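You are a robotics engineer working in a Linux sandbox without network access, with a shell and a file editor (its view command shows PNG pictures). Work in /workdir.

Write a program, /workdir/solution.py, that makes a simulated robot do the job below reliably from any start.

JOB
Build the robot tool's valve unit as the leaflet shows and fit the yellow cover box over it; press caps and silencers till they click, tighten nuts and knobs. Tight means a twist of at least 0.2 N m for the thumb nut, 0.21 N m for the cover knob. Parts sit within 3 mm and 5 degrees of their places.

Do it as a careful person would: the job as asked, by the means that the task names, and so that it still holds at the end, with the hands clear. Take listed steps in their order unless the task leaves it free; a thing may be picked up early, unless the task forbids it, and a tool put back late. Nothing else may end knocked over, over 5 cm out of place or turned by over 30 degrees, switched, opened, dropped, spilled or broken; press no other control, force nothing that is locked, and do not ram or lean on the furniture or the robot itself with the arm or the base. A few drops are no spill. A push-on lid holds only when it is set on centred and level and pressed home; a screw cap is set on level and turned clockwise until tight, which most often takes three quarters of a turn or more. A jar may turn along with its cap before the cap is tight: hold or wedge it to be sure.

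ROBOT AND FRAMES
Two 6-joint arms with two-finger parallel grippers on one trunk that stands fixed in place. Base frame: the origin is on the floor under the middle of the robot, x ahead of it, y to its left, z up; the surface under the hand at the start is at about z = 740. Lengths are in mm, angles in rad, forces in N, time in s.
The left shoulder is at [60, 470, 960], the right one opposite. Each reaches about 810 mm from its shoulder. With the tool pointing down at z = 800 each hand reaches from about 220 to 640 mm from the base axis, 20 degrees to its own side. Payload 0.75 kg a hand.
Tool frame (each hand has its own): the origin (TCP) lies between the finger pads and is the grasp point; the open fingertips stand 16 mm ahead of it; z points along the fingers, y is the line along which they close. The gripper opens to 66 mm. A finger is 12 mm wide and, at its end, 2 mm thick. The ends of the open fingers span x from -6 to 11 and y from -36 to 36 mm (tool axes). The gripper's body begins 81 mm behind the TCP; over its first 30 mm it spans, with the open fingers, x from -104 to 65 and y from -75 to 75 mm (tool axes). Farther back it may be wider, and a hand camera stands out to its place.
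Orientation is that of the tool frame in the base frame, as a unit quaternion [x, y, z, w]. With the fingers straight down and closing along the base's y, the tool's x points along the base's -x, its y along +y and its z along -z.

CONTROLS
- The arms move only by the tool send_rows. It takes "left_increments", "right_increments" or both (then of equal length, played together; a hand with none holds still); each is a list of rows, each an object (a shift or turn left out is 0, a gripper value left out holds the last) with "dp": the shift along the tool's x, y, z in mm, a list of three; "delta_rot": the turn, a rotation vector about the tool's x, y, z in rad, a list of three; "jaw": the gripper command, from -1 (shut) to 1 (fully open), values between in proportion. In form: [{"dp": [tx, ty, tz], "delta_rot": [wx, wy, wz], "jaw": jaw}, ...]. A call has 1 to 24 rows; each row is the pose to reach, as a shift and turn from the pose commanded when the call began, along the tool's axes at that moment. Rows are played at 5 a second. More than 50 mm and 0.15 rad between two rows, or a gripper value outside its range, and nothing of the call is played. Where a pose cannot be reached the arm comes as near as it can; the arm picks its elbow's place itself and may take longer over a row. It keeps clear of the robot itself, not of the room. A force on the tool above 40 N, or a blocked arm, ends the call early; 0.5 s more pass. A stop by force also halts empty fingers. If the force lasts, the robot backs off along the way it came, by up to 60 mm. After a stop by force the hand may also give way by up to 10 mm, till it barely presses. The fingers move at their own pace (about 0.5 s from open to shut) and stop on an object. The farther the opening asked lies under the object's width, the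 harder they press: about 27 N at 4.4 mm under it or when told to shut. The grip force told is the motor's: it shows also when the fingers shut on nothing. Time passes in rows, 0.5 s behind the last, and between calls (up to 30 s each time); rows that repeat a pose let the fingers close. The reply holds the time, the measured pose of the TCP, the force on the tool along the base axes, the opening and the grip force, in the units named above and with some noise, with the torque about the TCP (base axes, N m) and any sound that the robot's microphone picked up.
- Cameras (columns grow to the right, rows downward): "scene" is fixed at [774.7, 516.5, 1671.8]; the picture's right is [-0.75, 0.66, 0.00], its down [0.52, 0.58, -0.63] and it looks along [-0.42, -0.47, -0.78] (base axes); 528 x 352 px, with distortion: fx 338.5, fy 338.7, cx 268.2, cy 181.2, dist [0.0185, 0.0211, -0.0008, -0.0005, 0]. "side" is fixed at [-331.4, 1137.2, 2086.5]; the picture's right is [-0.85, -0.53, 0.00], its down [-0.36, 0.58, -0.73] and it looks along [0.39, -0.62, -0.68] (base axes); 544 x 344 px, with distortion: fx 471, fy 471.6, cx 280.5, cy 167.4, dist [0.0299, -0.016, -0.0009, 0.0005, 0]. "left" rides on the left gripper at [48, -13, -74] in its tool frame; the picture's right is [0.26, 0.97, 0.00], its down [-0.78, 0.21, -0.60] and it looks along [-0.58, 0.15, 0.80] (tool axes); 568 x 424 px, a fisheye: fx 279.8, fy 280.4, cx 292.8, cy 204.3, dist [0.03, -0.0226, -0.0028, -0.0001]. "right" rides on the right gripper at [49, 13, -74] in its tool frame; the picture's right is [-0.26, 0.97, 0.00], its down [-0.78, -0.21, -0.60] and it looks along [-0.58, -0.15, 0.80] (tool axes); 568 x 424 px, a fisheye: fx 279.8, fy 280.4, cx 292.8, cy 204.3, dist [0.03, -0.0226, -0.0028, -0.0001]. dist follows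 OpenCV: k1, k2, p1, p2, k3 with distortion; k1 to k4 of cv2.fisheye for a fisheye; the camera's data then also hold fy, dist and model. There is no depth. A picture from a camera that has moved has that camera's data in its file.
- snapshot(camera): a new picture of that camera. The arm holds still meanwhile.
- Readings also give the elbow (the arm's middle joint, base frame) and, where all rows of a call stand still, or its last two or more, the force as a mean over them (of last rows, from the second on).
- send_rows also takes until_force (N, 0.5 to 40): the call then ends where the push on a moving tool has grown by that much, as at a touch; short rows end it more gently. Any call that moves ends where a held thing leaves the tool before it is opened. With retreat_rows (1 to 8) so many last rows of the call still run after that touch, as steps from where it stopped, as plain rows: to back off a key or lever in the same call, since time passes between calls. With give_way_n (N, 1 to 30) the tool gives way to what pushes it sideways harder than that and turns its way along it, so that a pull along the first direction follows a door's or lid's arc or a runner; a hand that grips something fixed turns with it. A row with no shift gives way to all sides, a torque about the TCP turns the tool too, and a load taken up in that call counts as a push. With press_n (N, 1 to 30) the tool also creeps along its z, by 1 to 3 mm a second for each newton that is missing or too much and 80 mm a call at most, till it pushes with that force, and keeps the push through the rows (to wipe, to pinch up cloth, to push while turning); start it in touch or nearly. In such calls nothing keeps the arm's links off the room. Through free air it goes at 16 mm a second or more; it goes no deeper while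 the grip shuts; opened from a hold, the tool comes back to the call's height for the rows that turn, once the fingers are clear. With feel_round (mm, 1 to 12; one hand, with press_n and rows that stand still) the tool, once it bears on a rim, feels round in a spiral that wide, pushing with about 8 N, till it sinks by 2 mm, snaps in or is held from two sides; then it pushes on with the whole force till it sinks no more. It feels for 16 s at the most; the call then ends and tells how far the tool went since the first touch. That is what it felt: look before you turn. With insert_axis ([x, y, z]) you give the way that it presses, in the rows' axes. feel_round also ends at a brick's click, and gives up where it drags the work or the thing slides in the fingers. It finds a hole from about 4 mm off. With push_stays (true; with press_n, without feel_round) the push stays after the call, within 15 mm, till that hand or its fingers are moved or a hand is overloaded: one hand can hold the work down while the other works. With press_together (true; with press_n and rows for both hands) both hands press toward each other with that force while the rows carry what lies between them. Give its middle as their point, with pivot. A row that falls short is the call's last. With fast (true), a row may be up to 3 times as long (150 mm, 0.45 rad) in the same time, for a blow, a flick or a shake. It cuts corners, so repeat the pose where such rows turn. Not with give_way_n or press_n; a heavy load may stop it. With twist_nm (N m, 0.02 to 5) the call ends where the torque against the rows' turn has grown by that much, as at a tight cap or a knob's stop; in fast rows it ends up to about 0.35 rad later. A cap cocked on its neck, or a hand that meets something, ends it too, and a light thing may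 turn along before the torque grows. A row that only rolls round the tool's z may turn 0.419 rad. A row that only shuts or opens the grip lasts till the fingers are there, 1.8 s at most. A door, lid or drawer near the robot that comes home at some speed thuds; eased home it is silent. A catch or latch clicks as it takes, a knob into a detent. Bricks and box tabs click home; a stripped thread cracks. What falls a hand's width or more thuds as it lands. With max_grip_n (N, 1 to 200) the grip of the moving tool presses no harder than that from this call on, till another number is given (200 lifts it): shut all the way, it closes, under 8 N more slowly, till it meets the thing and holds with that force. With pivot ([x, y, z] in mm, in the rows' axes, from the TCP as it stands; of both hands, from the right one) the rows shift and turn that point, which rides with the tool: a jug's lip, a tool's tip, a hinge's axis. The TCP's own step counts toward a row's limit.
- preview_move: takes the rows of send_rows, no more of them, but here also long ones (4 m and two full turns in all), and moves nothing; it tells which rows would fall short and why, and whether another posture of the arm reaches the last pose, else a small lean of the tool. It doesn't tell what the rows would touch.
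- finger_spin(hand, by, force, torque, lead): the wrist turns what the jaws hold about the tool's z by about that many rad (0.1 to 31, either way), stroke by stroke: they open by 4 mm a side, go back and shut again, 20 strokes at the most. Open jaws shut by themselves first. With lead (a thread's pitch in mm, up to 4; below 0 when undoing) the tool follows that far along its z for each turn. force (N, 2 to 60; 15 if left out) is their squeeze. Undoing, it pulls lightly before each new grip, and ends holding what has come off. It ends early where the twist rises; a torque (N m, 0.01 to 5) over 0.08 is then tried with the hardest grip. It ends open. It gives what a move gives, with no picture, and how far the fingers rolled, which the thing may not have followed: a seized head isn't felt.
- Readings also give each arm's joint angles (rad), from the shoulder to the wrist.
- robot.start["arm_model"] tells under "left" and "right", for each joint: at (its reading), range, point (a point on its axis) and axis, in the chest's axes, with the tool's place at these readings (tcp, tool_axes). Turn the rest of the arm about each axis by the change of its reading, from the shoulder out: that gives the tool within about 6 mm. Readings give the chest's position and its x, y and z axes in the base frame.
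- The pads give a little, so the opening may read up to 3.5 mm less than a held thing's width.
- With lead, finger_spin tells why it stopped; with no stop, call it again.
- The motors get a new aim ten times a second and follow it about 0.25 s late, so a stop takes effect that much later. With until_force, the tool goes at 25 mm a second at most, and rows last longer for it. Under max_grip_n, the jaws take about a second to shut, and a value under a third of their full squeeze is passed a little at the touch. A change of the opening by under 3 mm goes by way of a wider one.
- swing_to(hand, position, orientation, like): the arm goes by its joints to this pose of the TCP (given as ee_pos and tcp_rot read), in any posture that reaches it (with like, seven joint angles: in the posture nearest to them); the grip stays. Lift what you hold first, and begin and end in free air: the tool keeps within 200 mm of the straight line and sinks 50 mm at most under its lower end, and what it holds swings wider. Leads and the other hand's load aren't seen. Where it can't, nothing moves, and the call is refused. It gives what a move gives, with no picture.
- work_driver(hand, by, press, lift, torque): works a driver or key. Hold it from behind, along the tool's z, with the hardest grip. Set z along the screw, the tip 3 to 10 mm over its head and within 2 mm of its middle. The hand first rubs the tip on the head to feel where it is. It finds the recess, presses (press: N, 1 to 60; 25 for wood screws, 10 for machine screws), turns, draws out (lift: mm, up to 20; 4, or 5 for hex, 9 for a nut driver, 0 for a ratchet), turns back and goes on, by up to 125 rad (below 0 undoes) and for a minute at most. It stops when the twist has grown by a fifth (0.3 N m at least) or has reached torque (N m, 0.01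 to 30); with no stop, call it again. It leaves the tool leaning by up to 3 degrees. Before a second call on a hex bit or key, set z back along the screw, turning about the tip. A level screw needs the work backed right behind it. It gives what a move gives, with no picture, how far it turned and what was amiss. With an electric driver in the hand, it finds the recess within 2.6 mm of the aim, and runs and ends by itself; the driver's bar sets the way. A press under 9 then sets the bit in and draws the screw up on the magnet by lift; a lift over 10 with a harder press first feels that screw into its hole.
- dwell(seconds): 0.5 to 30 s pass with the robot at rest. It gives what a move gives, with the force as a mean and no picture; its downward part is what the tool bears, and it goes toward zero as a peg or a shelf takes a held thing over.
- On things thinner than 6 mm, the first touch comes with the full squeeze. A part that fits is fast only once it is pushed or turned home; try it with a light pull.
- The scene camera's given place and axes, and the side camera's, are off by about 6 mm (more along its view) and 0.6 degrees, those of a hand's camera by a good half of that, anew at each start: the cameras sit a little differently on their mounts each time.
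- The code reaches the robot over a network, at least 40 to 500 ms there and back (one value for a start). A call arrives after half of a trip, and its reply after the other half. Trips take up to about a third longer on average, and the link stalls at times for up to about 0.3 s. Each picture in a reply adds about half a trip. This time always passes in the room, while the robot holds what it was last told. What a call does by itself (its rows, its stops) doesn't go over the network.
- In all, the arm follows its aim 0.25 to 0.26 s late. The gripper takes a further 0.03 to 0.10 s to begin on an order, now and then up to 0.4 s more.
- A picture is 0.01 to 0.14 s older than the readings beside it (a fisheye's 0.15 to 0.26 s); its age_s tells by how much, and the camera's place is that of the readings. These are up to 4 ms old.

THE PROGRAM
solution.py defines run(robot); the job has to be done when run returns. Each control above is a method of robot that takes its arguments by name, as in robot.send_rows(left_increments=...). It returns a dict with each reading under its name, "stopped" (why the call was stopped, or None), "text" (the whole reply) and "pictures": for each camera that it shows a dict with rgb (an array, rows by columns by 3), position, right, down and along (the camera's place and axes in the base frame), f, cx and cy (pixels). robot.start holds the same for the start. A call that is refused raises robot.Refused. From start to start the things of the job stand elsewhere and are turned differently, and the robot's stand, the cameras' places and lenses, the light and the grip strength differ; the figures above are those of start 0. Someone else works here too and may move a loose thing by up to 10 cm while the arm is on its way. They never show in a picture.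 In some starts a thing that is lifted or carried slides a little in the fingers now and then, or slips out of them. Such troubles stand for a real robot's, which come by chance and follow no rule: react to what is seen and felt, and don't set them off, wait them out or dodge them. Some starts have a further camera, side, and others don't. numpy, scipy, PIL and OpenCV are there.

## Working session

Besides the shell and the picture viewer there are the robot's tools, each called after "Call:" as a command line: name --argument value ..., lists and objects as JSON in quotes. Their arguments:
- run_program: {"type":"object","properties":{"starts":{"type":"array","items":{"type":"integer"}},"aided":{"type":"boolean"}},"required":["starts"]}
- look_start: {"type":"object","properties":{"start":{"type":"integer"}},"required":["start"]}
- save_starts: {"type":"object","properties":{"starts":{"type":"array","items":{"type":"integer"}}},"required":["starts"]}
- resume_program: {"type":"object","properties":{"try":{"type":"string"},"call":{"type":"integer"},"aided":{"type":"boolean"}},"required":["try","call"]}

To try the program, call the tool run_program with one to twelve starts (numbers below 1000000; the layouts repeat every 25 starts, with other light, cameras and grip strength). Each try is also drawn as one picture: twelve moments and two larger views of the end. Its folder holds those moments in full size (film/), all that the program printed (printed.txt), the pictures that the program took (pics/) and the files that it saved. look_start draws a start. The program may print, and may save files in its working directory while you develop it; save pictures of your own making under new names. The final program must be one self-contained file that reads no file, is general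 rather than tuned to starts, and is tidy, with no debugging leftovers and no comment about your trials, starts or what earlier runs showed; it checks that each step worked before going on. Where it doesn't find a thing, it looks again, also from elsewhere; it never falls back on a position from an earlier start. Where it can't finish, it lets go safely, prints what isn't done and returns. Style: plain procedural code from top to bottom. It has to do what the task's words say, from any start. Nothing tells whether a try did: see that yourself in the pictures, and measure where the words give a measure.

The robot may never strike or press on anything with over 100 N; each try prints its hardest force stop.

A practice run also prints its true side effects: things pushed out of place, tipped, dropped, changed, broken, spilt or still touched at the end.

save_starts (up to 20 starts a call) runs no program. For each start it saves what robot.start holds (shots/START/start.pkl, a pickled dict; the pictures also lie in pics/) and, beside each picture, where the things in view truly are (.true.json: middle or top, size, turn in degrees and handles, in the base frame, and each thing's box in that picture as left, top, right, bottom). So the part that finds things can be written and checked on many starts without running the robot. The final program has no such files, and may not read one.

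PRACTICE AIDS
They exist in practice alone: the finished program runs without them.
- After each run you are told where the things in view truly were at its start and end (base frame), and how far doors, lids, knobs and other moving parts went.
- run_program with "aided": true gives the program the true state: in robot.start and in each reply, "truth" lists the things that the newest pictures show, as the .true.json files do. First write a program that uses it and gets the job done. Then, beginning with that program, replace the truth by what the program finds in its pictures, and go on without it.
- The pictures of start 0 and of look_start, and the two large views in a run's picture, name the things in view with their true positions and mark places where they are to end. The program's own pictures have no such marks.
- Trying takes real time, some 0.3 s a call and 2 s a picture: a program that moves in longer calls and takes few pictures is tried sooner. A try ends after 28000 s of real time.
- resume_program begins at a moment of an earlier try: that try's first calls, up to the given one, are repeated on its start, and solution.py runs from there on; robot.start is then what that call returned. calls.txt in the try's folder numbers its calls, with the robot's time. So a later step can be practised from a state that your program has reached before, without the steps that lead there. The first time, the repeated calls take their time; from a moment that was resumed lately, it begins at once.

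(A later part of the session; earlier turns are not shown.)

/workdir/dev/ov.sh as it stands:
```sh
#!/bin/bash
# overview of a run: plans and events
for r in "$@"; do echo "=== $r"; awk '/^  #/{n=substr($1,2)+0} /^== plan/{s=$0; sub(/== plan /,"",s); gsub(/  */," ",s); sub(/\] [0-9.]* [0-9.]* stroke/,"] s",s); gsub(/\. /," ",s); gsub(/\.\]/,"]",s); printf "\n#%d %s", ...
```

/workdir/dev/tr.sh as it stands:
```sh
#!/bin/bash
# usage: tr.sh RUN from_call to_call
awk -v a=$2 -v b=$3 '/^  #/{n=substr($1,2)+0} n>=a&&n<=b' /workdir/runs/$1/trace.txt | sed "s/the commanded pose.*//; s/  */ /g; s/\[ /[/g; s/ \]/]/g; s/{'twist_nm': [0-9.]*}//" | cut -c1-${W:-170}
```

Call:
run_program --starts '[401,405,419,421,402,406,412,413,418,422,400,416]'

```text
start 401: the program ran to its end; ended at 2017 s after 874 calls; force stops 1, the hardest at 40 N; side effects: none; picture: runs/025_start401/film.png
truly, at the start (base frame, mm): air valve middle [416.0, 479.0, 774.0], turned -70.0 degrees; solenoid coil middle [627.0, 370.0, 752.0], turned -122.0 degrees; air valve middle [408.0, 415.0, 774.0], turned -93.0 degrees; solenoid coil middle [453.0, 351.0, 752.0], turned 12.0 degrees; air valve middle [633.0, 502.0, 774.0], turned 5.0 degrees; solenoid coil middle [610.0, 235.0, 752.0], turned -13.0 degrees; blanking block middle [624.0, 141.0, 758.0], turned -58.0 degrees; clamp bar middle [305.0, 309.0, 756.0], turned -118.0 degrees; yellow cover middle [531.0, -329.0, 815.0], turned -58.0 degrees; coil cap middle [286.0, 157.0, 746.0], turned 48.0 degrees; coil cap middle [416.0, 587.0, 746.0], turned -135.0 degrees; coil cap middle [350.0, 427.0, 746.0], turned 148.0 degrees; thumb nut middle [287.0, -44.0, 747.0], turned -35.0 degrees; exhaust silencer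 middle [566.0, 6.0, 759.0], turned 102.0 degrees; cover knob middle [439.0, -78.0, 749.0], turned -157.0 degrees; thumb nut middle [273.0, 56.0, 747.0], turned -72.0 degrees
truly, at the end (base frame, mm): air valve middle [432.0, 148.0, 814.0], turned -90.0 degrees; solenoid coil middle [445.0, 116.0, 828.0], turned 171.0 degrees; air valve middle [432.0, 52.0, 814.0], turned -90.0 degrees; solenoid coil middle [445.0, 148.0, 828.0], turned -19.0 degrees; air valve middle [432.0, 116.0, 814.0], turned -90.0 degrees; solenoid coil middle [445.0, 53.0, 828.0], turned 35.0 degrees; blanking block middle [432.0, 84.0, 798.0], turned -90.0 degrees; clamp bar middle [415.0, 101.0, 820.0], turned 90.0 degrees; yellow cover middle [444.0, 101.0, 827.0], turned -90.0 degrees; coil cap middle [445.0, 52.0, 846.0], turned 63.0 degrees; coil cap middle [445.0, 148.0, 846.0], turned 165.0 degrees; coil cap middle [445.0, 116.0, 846.0], turned 103.0 degrees; thumb nut middle [416.0, 24.0, 831.0], turned 21.0 degrees; exhaust silencer middle [483.0, 68.0, 796.0], turned 140.0 degrees; cover knob middle [475.0, 195.0, 869.0], turned 33.0 degrees; thumb nut middle [416.0, 176.0, 831.0], turned 38.0 degrees
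The valve unit is built and covered.

start 405: the program ran to its end; ended at 1745 s after 801 calls; force stops 0; side effects: none; picture: runs/025_start405/film.png
truly, at the start (base frame, mm): air valve middle [330.0, 505.0, 774.0], turned -131.0 degrees; solenoid coil middle [405.0, 397.0, 752.0], turned 154.0 degrees; air valve middle [685.0, 436.0, 774.0], turned -157.0 degrees; solenoid coil middle [345.0, 238.0, 752.0], turned -77.0 degrees; air valve middle [625.0, 371.0, 774.0], turned 17.0 degrees; solenoid coil middle [331.0, 387.0, 752.0], turned -92.0 degrees; blanking block middle [588.0, 167.0, 758.0], turned -44.0 degrees; clamp bar middle [277.0, 318.0, 756.0], turned -85.0 degrees; yellow cover middle [520.0, -325.0, 815.0], turned -147.0 degrees; coil cap middle [402.0, 323.0, 746.0], turned -30.0 degrees; coil cap middle [243.0, 455.0, 746.0], turned -171.0 degrees; coil cap middle [572.0, -71.0, 746.0], turned -12.0 degrees; thumb nut middle [274.0, 85.0, 747.0], turned -67.0 degrees; exhaust silencer middle [341.0, 313.0, 759.0], turned -56.0 degrees; cover knob middle [599.0, -19.0, 749.0], turned 12.0 degrees; thumb nut middle [365.0, -144.0, 747.0], turned -47.0 degrees
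truly, at the end (base frame, mm): air valve middle [432.0, 66.0, 814.0], turned -90.0 degrees; solenoid coil middle [445.0, 98.0, 828.0], turned 132.0 degrees; air valve middle [432.0, 2.0, 814.0], turned -90.0 degrees; solenoid coil middle [445.0, 2.0, 828.0], turned -65.0 degrees; air valve middle [432.0, 98.0, 814.0], turned -90.0 degrees; solenoid coil middle [446.0, 66.0, 828.0], turned -127.0 degrees; blanking block middle [432.0, 34.0, 798.0], turned -90.0 degrees; clamp bar middle [416.0, 51.0, 820.0], turned 90.0 degrees; yellow cover middle [444.0, 50.0, 827.0], turned -90.0 degrees; coil cap middle [445.0, 98.0, 846.0], turned -45.0 degrees; coil cap middle [445.0, 66.0, 846.0], turned -156.0 degrees; thumb nut middle [416.0, 126.0, 831.0], turned 27.0 degrees; exhaust silencer middle [483.0, 18.0, 797.0], turned -100.0 degrees; cover knob middle [475.0, 145.0, 869.0], turned -106.0 degrees; thumb nut middle [416.0, -26.0, 831.0], turned -5.0 degrees; exhaust silencer middle [483.0, 82.0, 797.0], turned -60.0 degrees
The valve unit is built and covered.

start 419: the program ran to its end; ended at 2095 s after 952 calls; force stops 5, the hardest at 40 N; side effects: none; picture: runs/025_start419/film.png
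truly, at the start (base frame, mm): air valve middle [611.0, 200.0, 774.0], turned -65.0 degrees; solenoid coil middle [513.0, 591.0, 752.0], turned 13.0 degrees; air valve middle [310.0, 454.0, 774.0], turned -87.0 degrees; solenoid coil middle [611.0, 263.0, 752.0], turned -24.0 degrees; air valve middle [619.0, 484.0, 774.0], turned -36.0 degrees; solenoid coil middle [431.0, 370.0, 752.0], turned -127.0 degrees; blanking block middle [651.0, 354.0, 758.0], turned -93.0 degrees; clamp bar middle [324.0, 339.0, 756.0], turned -106.0 degrees; yellow cover middle [610.0, -314.0, 815.0], turned 61.0 degrees; coil cap middle [364.0, 488.0, 746.0], turned 75.0 degrees; coil cap middle [418.0, 480.0, 746.0], turned -92.0 degrees; coil cap middle [237.0, -13.0, 746.0], turned 154.0 degrees; thumb nut middle [302.0, -123.0, 747.0], turned 13.0 degrees; exhaust silencer middle [399.0, 533.0, 759.0], turned 47.0 degrees; cover knob middle [575.0, 89.0, 749.0], turned -163.0 degrees; thumb nut middle [512.0, -85.0, 747.0], turned -73.0 degrees
truly, at the end (base frame, mm): air valve middle [432.0, 52.0, 814.0], turned -90.0 degrees; solenoid coil middle [446.0, 116.0, 828.0], turned -62.0 degrees; air valve middle [432.0, 116.0, 814.0], turned -91.0 degrees; solenoid coil middle [445.0, 52.0, 828.0], turned 6.0 degrees; air valve middle [432.0, 148.0, 814.0], turned -90.0 degrees; solenoid coil middle [445.0, 148.0, 828.0], turned -157.0 degrees; blanking block middle [432.0, 84.0, 798.0], turned -90.0 degrees; clamp bar middle [417.0, 100.0, 820.0], turned 90.0 degrees; yellow cover middle [445.0, 100.0, 827.0], turned -91.0 degrees; coil cap middle [445.0, 116.0, 846.0], turned 31.0 degrees; thumb nut middle [416.0, 176.0, 831.0], turned -29.0 degrees; exhaust silencer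 middle [483.0, 132.0, 797.0], turned 2.0 degrees; cover knob middle [475.0, 195.0, 869.0], turned 169.0 degrees; exhaust silencer middle [483.0, 68.0, 797.0], turned -138.0 degrees; cover knob middle [475.0, 5.0, 869.0], turned 90.0 degrees; bar rest middle [325.0, 339.0, 746.0], turned -106.0 degrees
The valve unit is built and covered.

start 421: the program ran to its end; ended at 1795 s after 830 calls; force stops 0; side effects: none; picture: runs/025_start421/film.png
truly, at the start (base frame, mm): air valve middle [607.0, 272.0, 774.0], turned 166.0 degrees; solenoid coil middle [409.0, 454.0, 752.0], turned -65.0 degrees; air valve middle [591.0, 114.0, 774.0], turned 178.0 degrees; solenoid coil middle [306.0, 458.0, 752.0], turned 171.0 degrees; air valve middle [431.0, 240.0, 774.0], turned 134.0 degrees; solenoid coil middle [357.0, 251.0, 752.0], turned 32.0 degrees; blanking block middle [501.0, 585.0, 758.0], turned -155.0 degrees; clamp bar middle [286.0, 296.0, 756.0], turned -107.0 degrees; yellow cover middle [447.0, -350.0, 815.0], turned 117.0 degrees; coil cap middle [682.0, 412.0, 746.0], turned 110.0 degrees; coil cap middle [453.0, 340.0, 746.0], turned 175.0 degrees; coil cap middle [256.0, 146.0, 746.0], turned -60.0 degrees; thumb nut middle [403.0, -143.0, 747.0], turned -10.0 degrees; exhaust silencer middle [283.0, 73.0, 759.0], turned -172.0 degrees; cover knob middle [266.0, 0.0, 749.0], turned 113.0 degrees; thumb nut middle [521.0, -159.0, 747.0], turned -73.0 degrees
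truly, at the end (base frame, mm): air valve middle [432.0, 98.0, 814.0], turned -90.0 degrees; solenoid coil middle [445.0, 2.0, 828.0], turned 128.0 degrees; air valve middle [432.0, 2.0, 814.0], turned -91.0 degrees; solenoid coil middle [446.0, 66.0, 828.0], turned 110.0 degrees; air valve middle [432.0, 66.0, 814.0], turned -90.0 degrees; solenoid coil middle [445.0, 98.0, 828.0], turned 31.0 degrees; blanking block middle [432.0, 34.0, 798.0], turned 90.0 degrees; clamp bar middle [416.0, 51.0, 820.0], turned 90.0 degrees; yellow cover middle [443.0, 51.0, 827.0], turned -90.0 degrees; coil cap middle [445.0, 2.0, 846.0], turned 50.0 degrees; coil cap middle [445.0, 66.0, 846.0], turned 130.0 degrees; coil cap middle [445.0, 98.0, 846.0], turned -45.0 degrees; thumb nut middle [416.0, -26.0, 831.0], turned 84.0 degrees; exhaust silencer middle [483.0, 82.0, 797.0], turned -172.0 degrees; cover knob middle [475.0, 145.0, 869.0], turned -100.0 degrees; thumb nut middle [416.0, 126.0, 831.0], turned 72.0 degrees
The valve unit is built and covered.

start 402: the program ran to its end; ended at 1979 s after 878 calls; force stops 0; side effects: none; picture: runs/025_start402/film.png
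truly, at the start (base frame, mm): air valve middle [504.0, 524.0, 774.0], turned 139.0 degrees; solenoid coil middle [674.0, 412.0, 752.0], turned -154.0 degrees; air valve middle [585.0, 309.0, 774.0], turned -48.0 degrees; solenoid coil middle [353.0, 312.0, 752.0], turned -48.0 degrees; air valve middle [581.0, 118.0, 774.0], turned -173.0 degrees; solenoid coil middle [680.0, 324.0, 752.0], turned 166.0 degrees; blanking block middle [414.0, 248.0, 758.0], turned -13.0 degrees; clamp bar middle [240.0, 310.0, 756.0], turned -90.0 degrees; yellow cover middle [376.0, -347.0, 815.0], turned 148.0 degrees; coil cap middle [572.0, 202.0, 746.0], turned -73.0 degrees; coil cap middle [291.0, 389.0, 746.0], turned 144.0 degrees; coil cap middle [224.0, 181.0, 746.0], turned -161.0 degrees; thumb nut middle [525.0, 74.0, 747.0], turned -132.0 degrees; exhaust silencer middle [524.0, -4.0, 759.0], turned -179.0 degrees; cover knob middle [228.0, -56.0, 749.0], turned 20.0 degrees; thumb nut middle [205.0, -161.0, 747.0], turned -166.0 degrees
truly, at the end (base frame, mm): air valve middle [382.0, 66.0, 814.0], turned -90.0 degrees; solenoid coil middle [395.0, 66.0, 828.0], turned 136.0 degrees; air valve middle [382.0, 98.0, 814.0], turned -90.0 degrees; solenoid coil middle [396.0, 98.0, 828.0], turned -66.0 degrees; air valve middle [382.0, 2.0, 814.0], turned -89.0 degrees; solenoid coil middle [395.0, 2.0, 828.0], turned -166.0 degrees; blanking block middle [382.0, 34.0, 798.0], turned -90.0 degrees; clamp bar middle [366.0, 50.0, 820.0], turned 90.0 degrees; yellow cover middle [397.0, 48.0, 827.0], turned -90.0 degrees; coil cap middle [395.0, 66.0, 846.0], turned -103.0 degrees; coil cap middle [395.0, 98.0, 846.0], turned 114.0 degrees; coil cap middle [395.0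, 2.0, 846.0], turned -41.0 degrees; thumb nut middle [366.0, -26.0, 831.0], turned -13.0 degrees; exhaust silencer middle [433.0, 18.0, 797.0], turned 151.0 degrees; cover knob middle [425.0, 145.0, 869.0], turned -54.0 degrees; thumb nut middle [366.0, 126.0, 831.0], turned -66.0 degrees
The valve unit is built and covered.

start 406: the program ran to its end; ended at 1649 s after 813 calls; force stops 0; side effects: none; picture: runs/025_start406/film.png
truly, at the start (base frame, mm): air valve middle [628.0, 277.0, 774.0], turned -44.0 degrees; solenoid coil middle [431.0, 493.0, 752.0], turned -3.0 degrees; air valve middle [339.0, 526.0, 774.0], turned 122.0 degrees; solenoid coil middle [397.0, 293.0, 752.0], turned -112.0 degrees; air valve middle [380.0, 380.0, 774.0], turned 40.0 degrees; solenoid coil middle [271.0, 37.0, 752.0], turned -118.0 degrees; blanking block middle [685.0, 486.0, 758.0], turned 21.0 degrees; clamp bar middle [257.0, 338.0, 756.0], turned -78.0 degrees; yellow cover middle [467.0, -334.0, 815.0], turned -35.0 degrees; coil cap middle [317.0, 363.0, 746.0], turned -83.0 degrees; coil cap middle [443.0, -67.0, 746.0], turned -34.0 degrees; coil cap middle [228.0, 137.0, 746.0], turned 29.0 degrees; thumb nut middle [343.0, -86.0, 747.0], turned 75.0 degrees; exhaust silencer middle [609.0, 357.0, 759.0], turned -46.0 degrees; cover knob middle [264.0, -31.0, 749.0], turned 16.0 degrees; thumb nut middle [584.0, 164.0, 747.0], turned -175.0 degrees
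truly, at the end (base frame, mm): air valve middle [432.0, 52.0, 814.0], turned -90.0 degrees; solenoid coil middle [445.0, 116.0, 828.0], turned -64.0 degrees; air valve middle [432.0, 116.0, 814.0], turned -90.0 degrees; solenoid coil middle [446.0, 148.0, 828.0], turned -126.0 degrees; air valve middle [432.0, 148.0, 814.0], turned -90.0 degrees; solenoid coil middle [445.0, 52.0, 828.0], turned -44.0 degrees; blanking block middle [432.0, 84.0, 798.0], turned -90.0 degrees; clamp bar middle [416.0, 99.0, 820.0], turned 90.0 degrees; yellow cover middle [444.0, 101.0, 827.0], turned -90.0 degrees; coil cap middle [445.0, 148.0, 846.0], turned -98.0 degrees; coil cap middle [445.0, 116.0, 846.0], turned -1.0 degrees; thumb nut middle [416.0, 24.0, 831.0], turned 152.0 degrees; exhaust silencer middle [483.0, 132.0, 797.0], turned -76.0 degrees; cover knob middle [475.0, 195.0, 869.0], turned -172.0 degrees; thumb nut middle [416.0, 176.0, 831.0], turned -92.0 degrees; exhaust silencer middle [483.0, 68.0, 797.0], turned -16.0 degrees
The valve unit is built and covered.

start 412: the program ran to its end; ended at 1766 s after 849 calls; force stops 0; side effects: none; picture: runs/025_start412/film.png
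truly, at the start (base frame, mm): air valve middle [352.0, 563.0, 774.0], turned 82.0 degrees; solenoid coil middle [717.0, 498.0, 752.0], turned -147.0 degrees; air valve middle [622.0, 425.0, 774.0], turned -166.0 degrees; solenoid coil middle [370.0, 458.0, 752.0], turned 142.0 degrees; air valve middle [605.0, 234.0, 774.0], turned 77.0 degrees; solenoid coil middle [298.0, 304.0, 752.0], turned 89.0 degrees; blanking block middle [625.0, 29.0, 758.0], turned 151.0 degrees; clamp bar middle [237.0, 371.0, 756.0], turned -89.0 degrees; yellow cover middle [412.0, -227.0, 815.0], turned 104.0 degrees; coil cap middle [414.0, 300.0, 746.0], turned -45.0 degrees; coil cap middle [274.0, 80.0, 746.0], turned 141.0 degrees; coil cap middle [428.0, 498.0, 746.0], turned -58.0 degrees; thumb nut middle [279.0, -12.0, 747.0], turned 112.0 degrees; exhaust silencer middle [438.0, 351.0, 749.0], turned -81.0 degrees; cover knob middle [549.0, -202.0, 749.0], turned 26.0 degrees; thumb nut middle [273.0, 129.0, 747.0], turned -113.0 degrees
truly, at the end (base frame, mm): air valve middle [432.0, 148.0, 814.0], turned -90.0 degrees; solenoid coil middle [446.0, 51.0, 828.0], turned -142.0 degrees; air valve middle [432.0, 116.0, 814.0], turned -90.0 degrees; solenoid coil middle [445.0, 149.0, 828.0], turned 97.0 degrees; air valve middle [432.0, 51.0, 814.0], turned -90.0 degrees; solenoid coil middle [445.0, 116.0, 828.0], turned 51.0 degrees; blanking block middle [432.0, 84.0, 798.0], turned 90.0 degrees; clamp bar middle [416.0, 100.0, 820.0], turned 90.0 degrees; yellow cover middle [445.0, 100.0, 827.0], turned -90.0 degrees; coil cap middle [445.0, 116.0, 846.0], turned -59.0 degrees; coil cap middle [445.0, 148.0, 846.0], turned 156.0 degrees; coil cap middle [445.0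, 51.0, 846.0], turned -104.0 degrees; thumb nut middle [416.0, 24.0, 831.0], turned -112.0 degrees; exhaust silencer middle [483.0, 68.0, 797.0], turned 48.0 degrees; cover knob middle [475.0, 5.0, 869.0], turned 83.0 degrees; thumb nut middle [416.0, 176.0, 831.0], turned -5.0 degrees
The valve unit is built and covered.

start 413: the program ran to its end; ended at 2027 s after 1033 calls; force stops 3, the hardest at 40 N; side effects: none; picture: runs/025_start413/film.png
truly, at the start (base frame, mm): air valve middle [692.0, 478.0, 774.0], turned 8.0 degrees; solenoid coil middle [450.0, 456.0, 752.0], turned 101.0 degrees; air valve middle [643.0, 140.0, 774.0], turned 104.0 degrees; solenoid coil middle [452.0, 381.0, 752.0], turned 28.0 degrees; air valve middle [289.0, 236.0, 774.0], turned 11.0 degrees; solenoid coil middle [316.0, 153.0, 752.0], turned -173.0 degrees; blanking block middle [658.0, 284.0, 758.0], turned 146.0 degrees; clamp bar middle [341.0, 383.0, 756.0], turned -90.0 degrees; yellow cover middle [494.0, -295.0, 815.0], turned -176.0 degrees; coil cap middle [389.0, 443.0, 746.0], turned -73.0 degrees; coil cap middle [302.0, 295.0, 746.0], turned -100.0 degrees; coil cap middle [648.0, 412.0, 746.0], turned 72.0 degrees; thumb nut middle [371.0, -77.0, 747.0], turned -154.0 degrees; exhaust silencer middle [663.0, 221.0, 759.0], turned -137.0 degrees; cover knob middle [619.0, -77.0, 749.0], turned 142.0 degrees; thumb nut middle [486.0, -164.0, 747.0], turned -70.0 degrees
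truly, at the end (base frame, mm): air valve middle [482.0, 116.0, 814.0], turned -90.0 degrees; solenoid coil middle [495.0, 148.0, 828.0], turned 57.0 degrees; air valve middle [482.0, 52.0, 814.0], turned -90.0 degrees; solenoid coil middle [494.0, 116.0, 828.0], turned -32.0 degrees; air valve middle [482.0, 148.0, 814.0], turned -90.0 degrees; solenoid coil middle [495.0, 52.0, 828.0], turned -127.0 degrees; blanking block middle [482.0, 84.0, 798.0], turned 90.0 degrees; clamp bar middle [466.0, 101.0, 820.0], turned 90.0 degrees; yellow cover middle [495.0, 100.0, 827.0], turned -90.0 degrees; coil cap middle [495.0, 148.0, 846.0], turned -103.0 degrees; coil cap middle [495.0, 52.0, 846.0], turned -113.0 degrees; coil cap middle [495.0, 116.0, 846.0], turned 12.0 degrees; thumb nut middle [466.0, 176.0, 831.0], turned 175.0 degrees; exhaust silencer middle [533.0, 68.0, 797.0], turned -152.0 degrees; cover knob middle [525.0, 5.0, 869.0], turned 135.0 degrees; thumb nut middle [466.0, 24.0, 831.0], turned -37.0 degrees
The valve unit is built and covered.

start 418: the program ran to its end; ended at 1798 s after 867 calls; force stops 0; side effects: none; picture: runs/025_start418/film.png
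truly, at the start (base frame, mm): air valve middle [498.0, 580.0, 751.0], turned 113.0 degrees; solenoid coil middle [417.0, 511.0, 752.0], turned -24.0 degrees; air valve middle [417.0, 302.0, 774.0], turned 97.0 degrees; solenoid coil middle [428.0, 362.0, 752.0], turned 106.0 degrees; air valve middle [648.0, 274.0, 774.0], turned 161.0 degrees; solenoid coil middle [403.0, 426.0, 752.0], turned -13.0 degrees; blanking block middle [686.0, 415.0, 758.0], turned -157.0 degrees; clamp bar middle [329.0, 351.0, 756.0], turned -92.0 degrees; yellow cover middle [437.0, -313.0, 815.0], turned -134.0 degrees; coil cap middle [640.0, 331.0, 746.0], turned 81.0 degrees; coil cap middle [234.0, 277.0, 746.0], turned -161.0 degrees; coil cap middle [619.0, 140.0, 746.0], turned 72.0 degrees; thumb nut middle [271.0, 216.0, 747.0], turned 68.0 degrees; exhaust silencer middle [562.0, 49.0, 759.0], turned -171.0 degrees; cover knob middle [366.0, -121.0, 749.0], turned -24.0 degrees; thumb nut middle [236.0, 155.0, 747.0], turned -91.0 degrees
truly, at the end (base frame, mm): air valve middle [432.0, 52.0, 814.0], turned -90.0 degrees; solenoid coil middle [445.0, 52.0, 828.0], turned -23.0 degrees; air valve middle [432.0, 148.0, 814.0], turned -90.0 degrees; solenoid coil middle [445.0, 148.0, 828.0], turned 75.0 degrees; air valve middle [432.0, 116.0, 814.0], turned -90.0 degrees; solenoid coil middle [445.0, 116.0, 828.0], turned -73.0 degrees; blanking block middle [432.0, 84.0, 798.0], turned 90.0 degrees; clamp bar middle [416.0, 101.0, 820.0], turned 90.0 degrees; yellow cover middle [445.0, 101.0, 827.0], turned -90.0 degrees; coil cap middle [445.0, 116.0, 846.0], turned 36.0 degrees; coil cap middle [445.0, 148.0, 846.0], turned -111.0 degrees; coil cap middle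 [445.0, 52.0, 846.0], turned 57.0 degrees; thumb nut middle [416.0, 176.0, 831.0], turned -73.0 degrees; exhaust silencer middle [483.0, 68.0, 797.0], turned -170.0 degrees; cover knob middle [475.0, 195.0, 869.0], turned 33.0 degrees; thumb nut middle [416.0, 24.0, 831.0], turned -21.0 degrees
The valve unit is built and covered.

start 422: the program ran to its end; ended at 1934 s after 939 calls; force stops 0; side effects: none; picture: runs/025_start422/film.png
truly, at the start (base frame, mm): air valve middle [631.0, 124.0, 774.0], turned -179.0 degrees; solenoid coil middle [351.0, 452.0, 752.0], turned 163.0 degrees; air valve middle [433.0, 564.0, 774.0], turned 0.0 degrees; solenoid coil middle [625.0, 567.0, 752.0], turned -8.0 degrees; air valve middle [693.0, 447.0, 774.0], turned 70.0 degrees; solenoid coil middle [274.0, 118.0, 752.0], turned 131.0 degrees; blanking block middle [228.0, 325.0, 758.0], turned -174.0 degrees; clamp bar middle [290.0, 360.0, 756.0], turned -90.0 degrees; yellow cover middle [581.0, -278.0, 815.0], turned 149.0 degrees; coil cap middle [411.0, 271.0, 746.0], turned -88.0 degrees; coil cap middle [438.0, 383.0, 746.0], turned -89.0 degrees; coil cap middle [608.0, 345.0, 746.0], turned 59.0 degrees; thumb nut middle [593.0, -71.0, 747.0], turned 60.0 degrees; exhaust silencer middle [240.0, 454.0, 759.0], turned -15.0 degrees; cover knob middle [334.0, -115.0, 749.0], turned 93.0 degrees; thumb nut middle [596.0, 213.0, 747.0], turned 72.0 degrees
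truly, at the end (base frame, mm): air valve middle [432.0, 116.0, 814.0], turned -90.0 degrees; solenoid coil middle [446.0, 148.0, 828.0], turned 115.0 degrees; air valve middle [432.0, 148.0, 814.0], turned -90.0 degrees; solenoid coil middle [445.0, 52.0, 828.0], turned -22.0 degrees; air valve middle [432.0, 52.0, 814.0], turned -90.0 degrees; solenoid coil middle [445.0, 116.0, 828.0], turned 132.0 degrees; blanking block middle [432.0, 84.0, 798.0], turned 90.0 degrees; clamp bar middle [416.0, 100.0, 820.0], turned 90.0 degrees; yellow cover middle [444.0, 101.0, 827.0], turned -90.0 degrees; coil cap middle [445.0, 52.0, 846.0], turned -103.0 degrees; coil cap middle [445.0, 116.0, 846.0], turned -118.0 degrees; coil cap middle [445.0, 148.0, 846.0], turned 44.0 degrees; thumb nut middle [416.0, 24.0, 831.0], turned 103.0 degrees; exhaust silencer middle [483.0, 132.0, 797.0], turned -45.0 degrees; cover knob middle [475.0, 195.0, 869.0], turned 170.0 degrees; thumb nut middle [416.0, 176.0, 831.0], turned -118.0 degrees
The valve unit is built and covered.

start 400: the program ran to its end; ended at 1695 s after 740 calls; force stops 0; side effects: none; picture: runs/025_start400/film.png
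truly, at the start (base frame, mm): air valve middle [545.0, -11.0, 774.0], turned -130.0 degrees; solenoid coil middle [209.0, 3.0, 752.0], turned 105.0 degrees; air valve middle [367.0, 374.0, 774.0], turned -144.0 degrees; solenoid coil middle [223.0, 234.0, 752.0], turned -164.0 degrees; air valve middle [613.0, 276.0, 774.0], turned 99.0 degrees; solenoid coil middle [343.0, 482.0, 752.0], turned -179.0 degrees; blanking block middle [569.0, 144.0, 758.0], turned 178.0 degrees; clamp bar middle [283.0, 192.0, 756.0], turned -97.0 degrees; yellow cover middle [327.0, -505.0, 815.0], turned -174.0 degrees; coil cap middle [366.0, 122.0, 746.0], turned 164.0 degrees; coil cap middle [220.0, -119.0, 746.0], turned -138.0 degrees; coil cap middle [217.0, -56.0, 746.0], turned -119.0 degrees; thumb nut middle [264.0, 43.0, 747.0], turned 176.0 degrees; exhaust silencer middle [312.0, 346.0, 759.0], turned 125.0 degrees; cover knob middle [510.0, -334.0, 749.0], turned 81.0 degrees; thumb nut middle [426.0, -303.0, 747.0], turned -157.0 degrees
truly, at the end (base frame, mm): air valve middle [382.0, -34.0, 814.0], turned -90.0 degrees; solenoid coil middle [396.0, -98.0, 828.0], turned 126.0 degrees; air valve middle [382.0, -2.0, 814.0], turned -90.0 degrees; solenoid coil middle [395.0, -34.0, 828.0], turned -52.0 degrees; air valve middle [382.0, -99.0, 814.0], turned -90.0 degrees; solenoid coil middle [395.0, -2.0, 828.0], turned 137.0 degrees; blanking block middle [382.0, -66.0, 798.0], turned 90.0 degrees; clamp bar middle [366.0, -50.0, 820.0], turned 90.0 degrees; yellow cover middle [395.0, -49.0, 827.0], turned -90.0 degrees; coil cap middle [395.0, -2.0, 846.0], turned 148.0 degrees; coil cap middle [395.0, -34.0, 846.0], turned 101.0 degrees; coil cap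 middle [395.0, -99.0, 846.0], turned -74.0 degrees; thumb nut middle [366.0, 26.0, 831.0], turned -134.0 degrees; exhaust silencer middle [433.0, -82.0, 798.0], turned 50.0 degrees; cover knob middle [425.0, 45.0, 869.0], turned 99.0 degrees; thumb nut middle [366.0, -126.0, 831.0], turned -72.0 degrees
The valve unit is built and covered.

start 416: the program ran to its end; ended at 2209 s after 896 calls; force stops 0; side effects: none; picture: runs/025_start416/film.png
truly, at the start (base frame, mm): air valve middle [365.0, 357.0, 774.0], turned -180.0 degrees; solenoid coil middle [243.0, 401.0, 752.0], turned -101.0 degrees; air valve middle [595.0, 103.0, 774.0], turned 97.0 degrees; solenoid coil middle [319.0, 450.0, 752.0], turned -131.0 degrees; air valve middle [644.0, 305.0, 774.0], turned 11.0 degrees; solenoid coil middle [265.0, 117.0, 752.0], turned -90.0 degrees; blanking block middle [417.0, 278.0, 758.0], turned -157.0 degrees; clamp bar middle [283.0, 264.0, 756.0], turned -100.0 degrees; yellow cover middle [504.0, -454.0, 815.0], turned 128.0 degrees; coil cap middle [448.0, 193.0, 746.0], turned 131.0 degrees; coil cap middle [401.0, 432.0, 746.0], turned 5.0 degrees; coil cap middle [233.0, 1.0, 746.0], turned 177.0 degrees; thumb nut middle [439.0, -230.0, 747.0], turned -141.0 degrees; exhaust silencer middle [604.0, 250.0, 759.0], turned 20.0 degrees; cover knob middle [597.0, 34.0, 749.0], turned 158.0 degrees; thumb nut middle [342.0, -193.0, 747.0], turned 171.0 degrees
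truly, at the end (base frame, mm): air valve middle [432.0, 48.0, 814.0], turned -90.0 degrees; solenoid coil middle [445.0, -49.0, 828.0], turned 128.0 degrees; air valve middle [432.0, -48.0, 814.0], turned -90.0 degrees; solenoid coil middle [446.0, 16.0, 828.0], turned -161.0 degrees; air valve middle [432.0, 16.0, 814.0], turned -90.0 degrees; solenoid coil middle [444.0, 48.0, 828.0], turned -67.0 degrees; blanking block middle [432.0, -16.0, 798.0], turned 89.0 degrees; clamp bar middle [416.0, 0.0, 820.0], turned 90.0 degrees; yellow cover middle [445.0, -1.0, 827.0], turned -90.0 degrees; coil cap middle [445.0, 48.0, 846.0], turned 115.0 degrees; coil cap middle [445.0, 16.0, 846.0], turned -39.0 degrees; coil cap middle [445.0, -48.0, 846.0], turned 78.0 degrees; thumb nut middle [416.0, 76.0, 831.0], turned 31.0 degrees; exhaust silencer middle [483.0, 32.0, 797.0], turned 33.0 degrees; cover knob middle [475.0, 95.0, 869.0], turned 70.0 degrees; thumb nut middle [416.0, -76.0, 831.0], turned 161.0 degrees
The valve unit is built and covered.
```

```bash
cd /workdir; ls runs/025_start402; G="===|LOST|SLIP|STOP|OOR|rub|no |thud|crack" W=330 dev/ov.sh $(cd runs; ls -d 025_*)
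```

```text
c
calls.txt
film
film.png
pics
printed.txt
solution.py
trace.txt
v
=== 025_start400
#134 valve left cost 3.6 final w 54 tilt 24>24 [360 190 740] [383 -99 780] s 0 rub
#152 blanking block left cost 2.0 final w 54 tilt 16>16 [571 143 740] [383 -67 780] s 0 rub
#374 coil left cost 0.9 final w 26 tilt 8>8 [344 481 740] [396 -3 816] s 0 rub
#524 knob left cost 5.2 final w 29 tilt 8>8 [230 -60 740] [426 44 860] s 150 SLIPPED STOP LOST 0.6 1.1 1.7 2.3 2.9 3.4 4.0 4.6 5.2 5.7 6.3 6.9 7.1 7.4 7.6T 7.7T
=== 025_start401
#63 silencer left cost 5.7 final w 15 tilt 40>40 [569 4 740] [486 65 778] s 0 rub <snap> <pop>
#100 valve left cost 0.8 final w 54 tilt 8>8 [411 413 740] [435 113 780] s 0 SLIPPED STOP LOST
#511 cover right cost 10.9 REGRIP w 11 tilt 0>0 [ 534 -331 740] [270 -60 747] s 0 SLIPPED STOP LOST
#596 knob left cost 2.5 final w 29 tilt 0>0 [250 70 740] [478 192 860] s 315 OOR OOR pull0.1 2.2 3.3 4.4 5.5 6.6 7.1 7.4 7.6T 7.7T
#678 knob right cost 10.5 final w 29 tilt 35>35 [ 574 -121 740] [478 2 860] s 90 STOP pull0.3 0.6 0.9 1.2 1.6 1.9 2.2 2.5 2.8 3.1 3.4 3.7 4.1 4.4 4.7 5.0 5.3 5.6 5.9 6.2 6.6 6.9 7.1 7.4 7.6T 7.7T
=== 025_start402
#115 valve left cost 5.1 final w 22 tilt 24>24 [582 119 740] [383 3 780] s 0 rub
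#164 thumb nut left cost 3.1 final w 26 tilt 16>16 [526 76 740] [367 127 824] s 330 STOP SLIPPED LOST
#188 thumb nut left cost 2.9 final w 26 tilt 8>8 [508 82 740] [367 127 824] s 300 pull11.0 SLIPPED LOST
#229 thumb nut left cost 2.9 final w 26 tilt 8>8 [502 89 740] [367 127 824] s 300 SLIPPED LOST
#261 thumb nut left cost 2.8 final w 26 tilt 8>8 [510 98 740] [367 127 824] s 300 pull11.4 pull11.9 SLIPPED STOP LOST
#412 thumb nut right cost 2.2 final w 26 tilt 0>0 [ 250 -130 740] [367 -25 824] s 315 OOR OOR OOR pull0.1 1.7 2.6 3.5 4.4 5.2 5.6 5.8 6.0 6.1T 6.2T 5.6 5.8 6.0 6.2T 6.2T
#555 coil left cost 1.4 final w 26 tilt 16>16 [675 413 740] [396 67 816] s 0 LOST
=== 025_start405
#46 silencer left cost 0.7 final w 15 tilt 8>8 [340 313 740] [483 82 778] s 0 STOP <thud> SLIPPED LOST
#69 silencer left cost 0.4 final w 15 tilt 8>8 [404 214 740] [483 82 778] s 0 rub <snap>
#133 valve left cost 5.6 final w 22 tilt 24>24 [684 436 740] [432 2 780] s 0 rub
#467 cap left cost 1.3 final w 18 tilt 0>0 [242 456 740] [445 66 840] s 0 OOR OOR OOR <snap>
#518 cover right cost 12.3 REGRIP w 11 tilt 0>0 [ 520 -324 740] [ 270 -110 747] s 0 LOST
=== 025_start406
#64 silencer left cost 0.4 final w 15 tilt 8>8 [290 131 740] [483 68 778] s 0 rub <snap>
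#79 valve left cost 1.0 final w 54 tilt 0>0 [379 380 740] [432 148 780] s 0 rub
#98 valve left cost 0.9 final w 54 tilt 8>8 [338 526 740] [432 116 780] s 0 rub
#118 valve left cost 1.3 final w 54 tilt 8>8 [628 277 740] [432 52 780] s 0 rub
#139 blanking block left cost 1.7 final w 54 tilt 16>16 [684 487 740] [432 84 780] s 0 rub
#230 thumb nut left cost 5.2 final w 26 tilt 16>16 [344 -85 740] [416 24 824] s 165 pull0.3 0.9 1.4 1.8 2.3 2.8 3.2 3.7 4.1 4.6 5.0 5.5 5.7 5.9 6.1 STOP 6.2T 6.3T 5.6 5.8 6.0 6.2 6.3T 6.4T
=== 025_start412
#80 silencer left cost 7.0 final w 15 tilt 50>45 [240 -70 750] [477 70 778] s 0 rub rub <snap>
#100 valve left cost 1.0 final w 54 tilt 0>0 [345 566 740] [426 150 780] s 0 rub
=== 025_start413
#61 silencer left cost 1.8 final w 15 tilt 24>24 [662 224 740] [532 71 778] s 0 rub <snap>
#128 valve left cost 1.6 final w 54 tilt 8>8 [290 -30 740] [482 55 780] s 0 rub rub
#181 clamp bar left cost 2.5 final w 18 tilt 0>0 [339 386 752] [466 103 816] s 0 rub
#542 coil left cost 1.0 final w 26 tilt 8>8 [451 385 740] [495 119 816] s 0 rub
#790 knob right cost 12.7 final w 29 tilt 45>45 [618 -73 740] [525 8 860] s 90 STOP pull0.3 0.6 0.9 1.2 1.6 1.9 2.2 2.5 2.8 3.1 3.4 3.7 4.1 4.4 4.7 5.0 5.3 5.6 5.9 6.2 6.6 6.9 7.1 7.4 7.6 7.9 STOP 8.1T STOP 8.3T
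=== 025_start416
#46 silencer left cost 1.2 final w 15 tilt 16>16 [605 249 740] [485 32 778] s 0 rub <snap>
#64 silencer left cost 1.9 final w 15 tilt 24>24 [619 425 740] [485 -32 778] s 0 rub <snap>
#100 valve left cost 1.8 final w 54 tilt 8>8 [645 305 740] [434 16 780] s 0 rub
#119 valve left cost 8.6 REGRIP w 22 tilt 24>24 [596 103 740] [290 -10 740] s 0 SLIPPED STOP LOST
#144 valve left cost 7.8 REGRIP w 54 tilt 30>30 [596 106 740] [270 50 740] s 0 SLIPPED STOP LOST
#207 blanking block left cost 2.1 final w 54 tilt 16>16 [419 277 740] [434 -16 780] s 0 rub
#486 coil left cost 3.0 final w 26 tilt 24>24 [244 401 740] [447 -48 816] s 0 STOP SLIPPED LOST
#568 cap right cost 1.6 final w 18 tilt 8>8 [235 1 740] [447 -48 840] s 0 LOST
#634 cover right cost 7.8 final w 11 tilt 37>37 [ 420 -290 740] [447 -0 752] s 0 LOST
=== 025_start418
#62 silencer left cost 2.1 final w 15 tilt 24>24 [574 52 740] [495 71 778] s 0 rub <snap> <pop> <snap>
#94 valve left cost 1.5 final w 54 tilt 16>16 [660 277 740] [444 119 780] s 0 rub
#457 cap left cost 1.0 final w 18 tilt 0>0 [245 280 740] [457 151 840] s 0 LOST
=== 025_start419
#116 valve left cost 2.1 final w 54 tilt 16>16 [611 200 740] [431 52 780] s 0 rub
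#583 cover right cost 25.1 REGRIP w 11 tilt 30>30 [ 610 -315 740] [ 270 -170 740] s 0 STOP SLIPPED LOST
#624 cover left cost 12.3 final w 11 tilt 40>40 [ 270 -140 747] [445 100 752] s 0 STOP STOP STOP no SLIPPED STOP STOP no STOP LOST
=== 025_start421
#135 blanking block left cost 0.7 final w 54 tilt 8>8 [499 585 740] [430 34 780] s 0 rub rub
#158 clamp bar left cost 2.6 final w 18 tilt 0>0 [284 295 752] [414 50 816] s 0 rub
#426 coil left cost 0.9 final w 26 tilt 8>8 [407 454 740] [443 66 816] s 0 STOP SLIPPED LOST
#467 coil left cost 8.2 final w 26 tilt 40>50 [429 493 753] [443 2 816] s 0 rub
=== 025_start422
#68 silencer left cost 1.6 final w 15 tilt 24>24 [647 208 740] [483 70 778] s 0 rub <snap>
#88 valve left cost 0.9 final w 54 tilt 0>0 [431 565 740] [432 150 780] s 0 rub
#109 valve left cost 4.6 final w 54 tilt 30>30 [630 126 740] [432 118 780] s 0 rub
#130 valve left cost 5.8 final w 22 tilt 16>16 [693 449 740] [432 54 780] s 0 rub
#151 blanking block left cost 1.1 final w 54 tilt 8>8 [228 326 740] [432 86 780] s 0 rub
#172 clamp bar left cost 2.5 final w 18 tilt 0>0 [289 362 752] [416 102 816] s 0 rub
#512 coil left cost 0.7 final w 26 tilt 8>8 [623 570 740] [445 54 816] s 0 rub
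```

View /workdir/runs/025_start402/film.png

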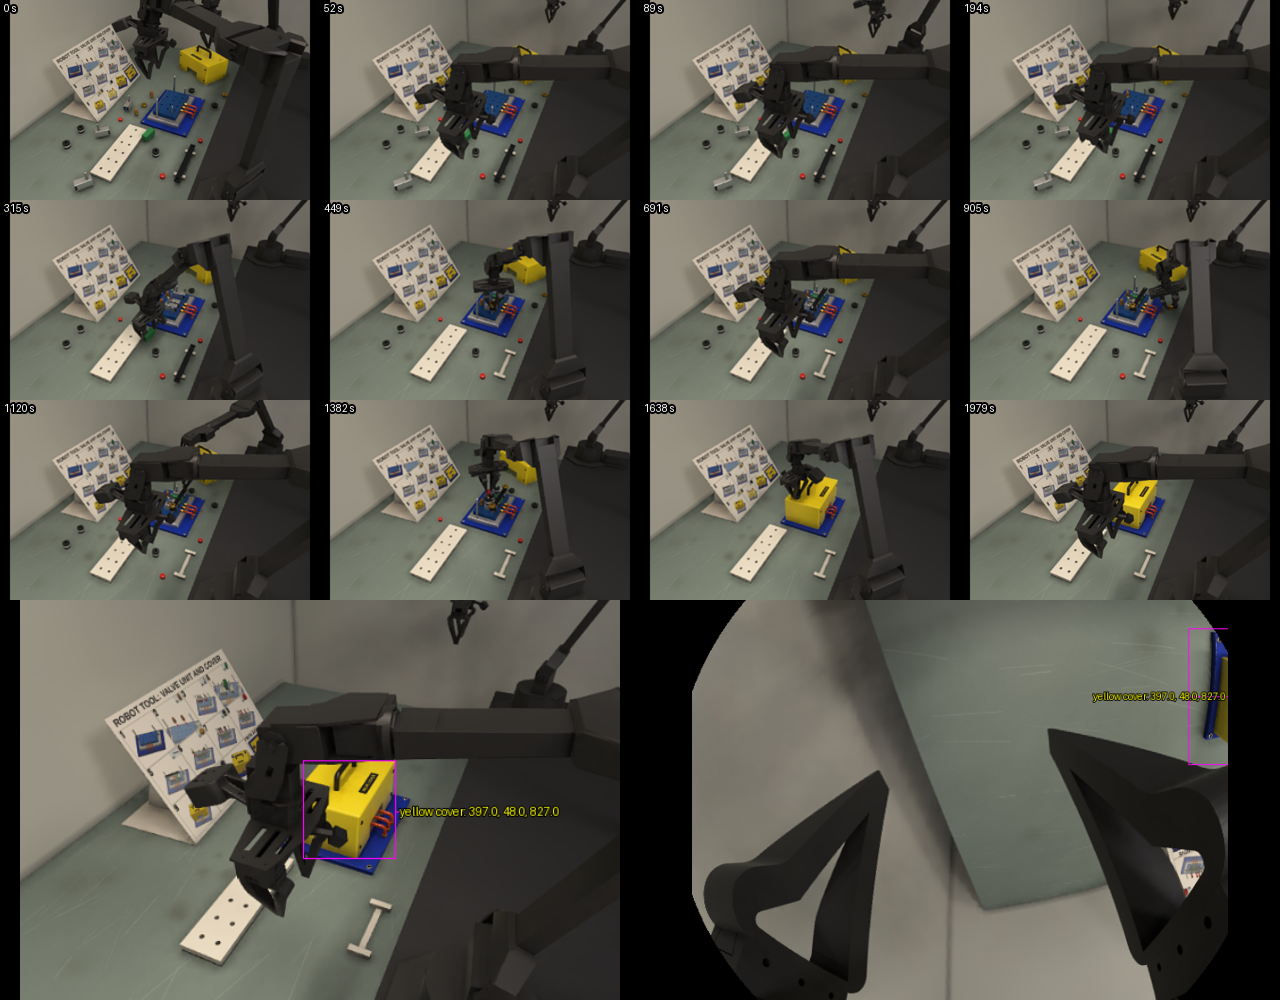

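```bash
cd /workdir; W=210 dev/tr.sh 025_start401 70 84; echo; W=210 dev/tr.sh 025_start418 69 80; echo;  W=210 dev/tr.sh 025_start400 56 80 | grep -A2 -B2 snap; grep -c "pop" runs/0*/trace.txt | grep -v ":0"
```

```text
 #70 t=179 l 3 pick/rise [565.8 11. 798.4] off [-0.5 -0.2 -3.9] 0.2 deg F [23. -16. -9.] Tz 0.15 w 14.3 g 33.5 
 #71 t=184 l 21 put/travel [481.3 64.7 846.2] off [-0.2 -3.3 2.7] 0.2 deg F [-0. -2. 4.] Tz 0.21 w 14.3 g 32.7 
 #72 t=185 l 2 put/seat_part [481. 68.2 832.7] off [-0.4 0.1 1.3] 0.2 deg F [1. -2. 4.] Tz 0.23 w 14.3 g 32.8 
 #73 picture 25 left
 fit silencer 0.50 24 [-0.66 0.17 -0.38 -0.02 -0.25 0.02] [0.47 0.33 0.88 1.05 2.54 1.1]
 fit silencer 0.66 31 [-0.92 0.36 -0.32 -0.28 -3.46 0.24] [0.84 0.47 2.05 1.49 2.87 1.72]
 fixture 0.90 209 [-0.21 0.37 -0.08 0.03 -0.05 0.1] [0.21 0.27 0.35 0.08 0.16 0.12]
 #74 t=188 l 5 seat_part/come_down [480.5 69.4 822.4] off [-0.8 1.1 -0.] 0.1 deg F [2. -3. 4.] Tz 0.2 w 14.3 g 33.0 
 #75 t=190 l 4 seat_part/come_down [480.6 69.8 822.] off [-0.6 1.5 -0.4] 0.2 deg F [-4. 5. 5.] Tz 0.18 w 14.3 g 32.8 
 #76 t=192 l 4 seat_part/come_down [482.2 69.1 823.] off [0.9 0.9 0.6] 0.4 deg F [-0. 0. 4.] Tz 0.21 w 14.3 g 33.5 
 #77 t=193 l 4 seat_part/come_down [481.1 67.4 822.9] off [-0.2 -0.9 0.5] 0.2 deg F [1. -0. 4.] Tz 0.17 w 14.3 g 32.9 
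 #78 t=196 l 7 push_in/lower [481.7 67.5 819.1] off [0.4 -0.7 9.2] 0.8 deg F [-9. 8. 21.] Tz 0.01 w 14.4 g 32.5 
 left [0.37 -0.75 9.2]
 #79 t=201 l 23 push_in/rub_in [480. 68.7 811.7] off [-1.3 0.4 -5.4] 0.7 deg F [17. -18. -10.] Tz 0.15 w 14.3 g 33.2 heard: snap
 left [-1.26 0.45 1.76]
 #80 t=202 l 1 seat_part/push_in [479.8 68.7 811.7] off [-0.2 0. 0.] 0.2 deg F [2. -3. 0.] Tz 0.09 w 14.3 g 32.9 heard: pop
 #81 t=204 l 1 put/let_go/set_fingers [480.4 69. 811.9] off [0.3 0.3 0.2] 0.3 deg F [2. -3. -1.] Tz -0.04 w 24.6 g 0.1 
 #82 t=205 l 4 let_go/rise [479.2 69.6 844.8] off [-1.1 0.6 -3.8] 0.4 deg F [0. 2. -9.] Tz -0.15 w 24.6 g 0.0 
CHECKPOINT 82 cpu 52 real 386
== plan valve left cost 1.0 final w 54 tilt 0>0 [419. 477. 740.] [435. 145. 780.] 66.0 64.0 stroke 0
 #83 t=218 l 24 pick/travel [419. 474.6 913.5] off [-0.7 0.9 71.4] 0.2 deg F [3. 0. 6.] Tz -0.02 w 66.1 g 0.1 
 #84 t=220 l 4 pick/travel [418. 475. 840.8] off [-1.7 1.2 -1.3] 0.6 deg F [3. -1. 4.] Tz 0.06 w 66.1 g 0.1 

 #69 t=154 l 13 put/travel [491.4 72.6 844.6] off [-2.4 0.6 -1.] 0.3 deg F [-5. 5. 2.] Tz 0.05 w 13.9 g 22.9 
 #70 t=155 l 2 put/seat_part [496.1 71.3 836.4] off [2.2 -0.6 2.7] 0.1 deg F [-10. 8. 2.] Tz 0.02 w 13.9 g 23.3 
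 #71 picture 25 left
 fit silencer 0.97 44 [0.44 0.35 -0. -0.09 0.28 0.03] [0.35 0.16 0.63 0.82 1.2 1.13]
 fixture 0.61 202 [0.72 0.08 -0.9 0.03 0.02 0.18] [0.35 0.35 0.41 0.12 0.13 0.14]
 #72 t=157 l 5 seat_part/come_down [494.6 71.8 824.6] off [-0.1 0.1 0.3] 0.2 deg F [1. -0. 5.] Tz 0.03 w 13.9 g 22.9 
 #73 t=159 l 7 push_in/lower [496.3 69.6 820.7] off [1.6 -2.2 8.9] 1.0 deg F [-10. 8. 15.] Tz -0.04 w 14.1 g 23.3 
 left [1.63 -2.2 8.87]
 #74 t=164 l 23 push_in/rub_in [493. 72.4 813.3] off [-1.7 0.7 -5.5] 0.5 deg F [14. -13. -5.] Tz -0.06 w 13.9 g 22.9 
 left [-1.7 0.68 1.41]
 #75 t=165 l 3 seat_part/push_in [494. 72.2 811.8] off [-0.7 0.5 -0.] 0.2 deg F [-3. 2. 18.] Tz -0.08 w 13.9 g 23.4 heard: snap
 left [-0.65 0.46 -0.04]
 #76 t=166 l 1 seat_part/push_in [493.9 72. 812.] off [-0.1 -0.2 0.2] 0.1 deg F [1. -2. -1.] Tz 0.04 w 13.9 g 23.0 heard: pop
 #77 t=168 l 1 put/let_go/set_fingers [493.9 71.2 812.4] off [-0.1 -1. 0.5] 0.3 deg F [-4. 3. -1.] Tz 0.01 w 25.0 g 0.2 heard: snap
 #78 t=169 l 4 let_go/rise [495.8 71. 846.8] off [1.9 -0.2 -1.8] 0.3 deg F [4. -3. -8.] Tz 0.04 w 25.0 g 0.1 
CHECKPOINT 78 cpu 49 real 372
== plan valve left cost 1.1 final w 54 tilt 0>0 [429. 305. 740.] [444. 151. 780.] 66.0 64.0 stroke 0
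 #79 t=182 l 24 pick/travel [444.9 280.9 908.7] off [15.9 -27.1 66.6] 19.0 deg F [14. -5. -3.] Tz 0.01 w 65.6 g 0.1 
 #80 t=184 l 8 pick/travel [427.7 309.5 841.8] off [-1.3 1.5 -0.3] 0.2 deg F [1. -2. 5.] Tz -0.05 w 65.6 g 0.0 

 #57 t=137 l 4 seat_part/come_down [435.5 -16.8 821.7] off [0.6 1.1 -1.8] 0.4 deg F [3. -5. 5.] Tz 0.0 w 14.1 g 20.7 
 #58 t=139 l 4 seat_part/come_down [434.8 -18.6 823.9] off [-0.1 -0.6 0.4] 0.3 deg F [1. -1. 4.] Tz 0.01 w 14.1 g 20.9 
 #59 t=141 l 7 push_in/lower [433.7 -18.4 811.7] off [-1.2 -0.4 0.7] 0.2 deg F [2. -3. 13.] Tz -0.03 w 14.1 g 20.7 heard: snap
 left [-1.18 -0.45 0.66]
 #60 t=142 l 1 seat_part/push_in [433.5 -18.3 811.8] off [-0.2 0.1 0.1] 0.2 deg F [-10. 13. -4.] Tz 0.08 w 14.1 g 21.3 
--
 #76 t=172 l 4 seat_part/come_down [433.6 -79.2 821.5] off [-0.1 2.3 -2.2] 0.6 deg F [-10. 16. 2.] Tz -0.01 w 14.1 g 20.8 
 #77 t=174 l 4 seat_part/come_down [434.2 -80.7 822.8] off [0.6 0.8 -0.9] 0.1 deg F [-8. 11. 1.] Tz 0.02 w 14.1 g 21.3 
 #78 t=175 l 6 push_in/lower [432.7 -80.9 811.5] off [-0.9 0.6 0.3] 0.1 deg F [-3. 2. 6.] Tz -0.01 w 14.1 g 20.9 heard: snap
 left [-0.95 0.6 0.27]
 #79 t=176 l 1 seat_part/push_in [432.8 -80.9 812.9] off [0.1 0. 1.4] 0.1 deg F [-9. 13. -2.] Tz 0.03 w 14.0 g 20.9 heard: pop
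runs/018_start122/trace.txt:1
runs/018_start124/trace.txt:1
runs/021_start313/trace.txt:1
runs/025_start400/trace.txt:1
runs/025_start401/trace.txt:1
runs/025_start405/trace.txt:1
runs/025_start418/trace.txt:1
```

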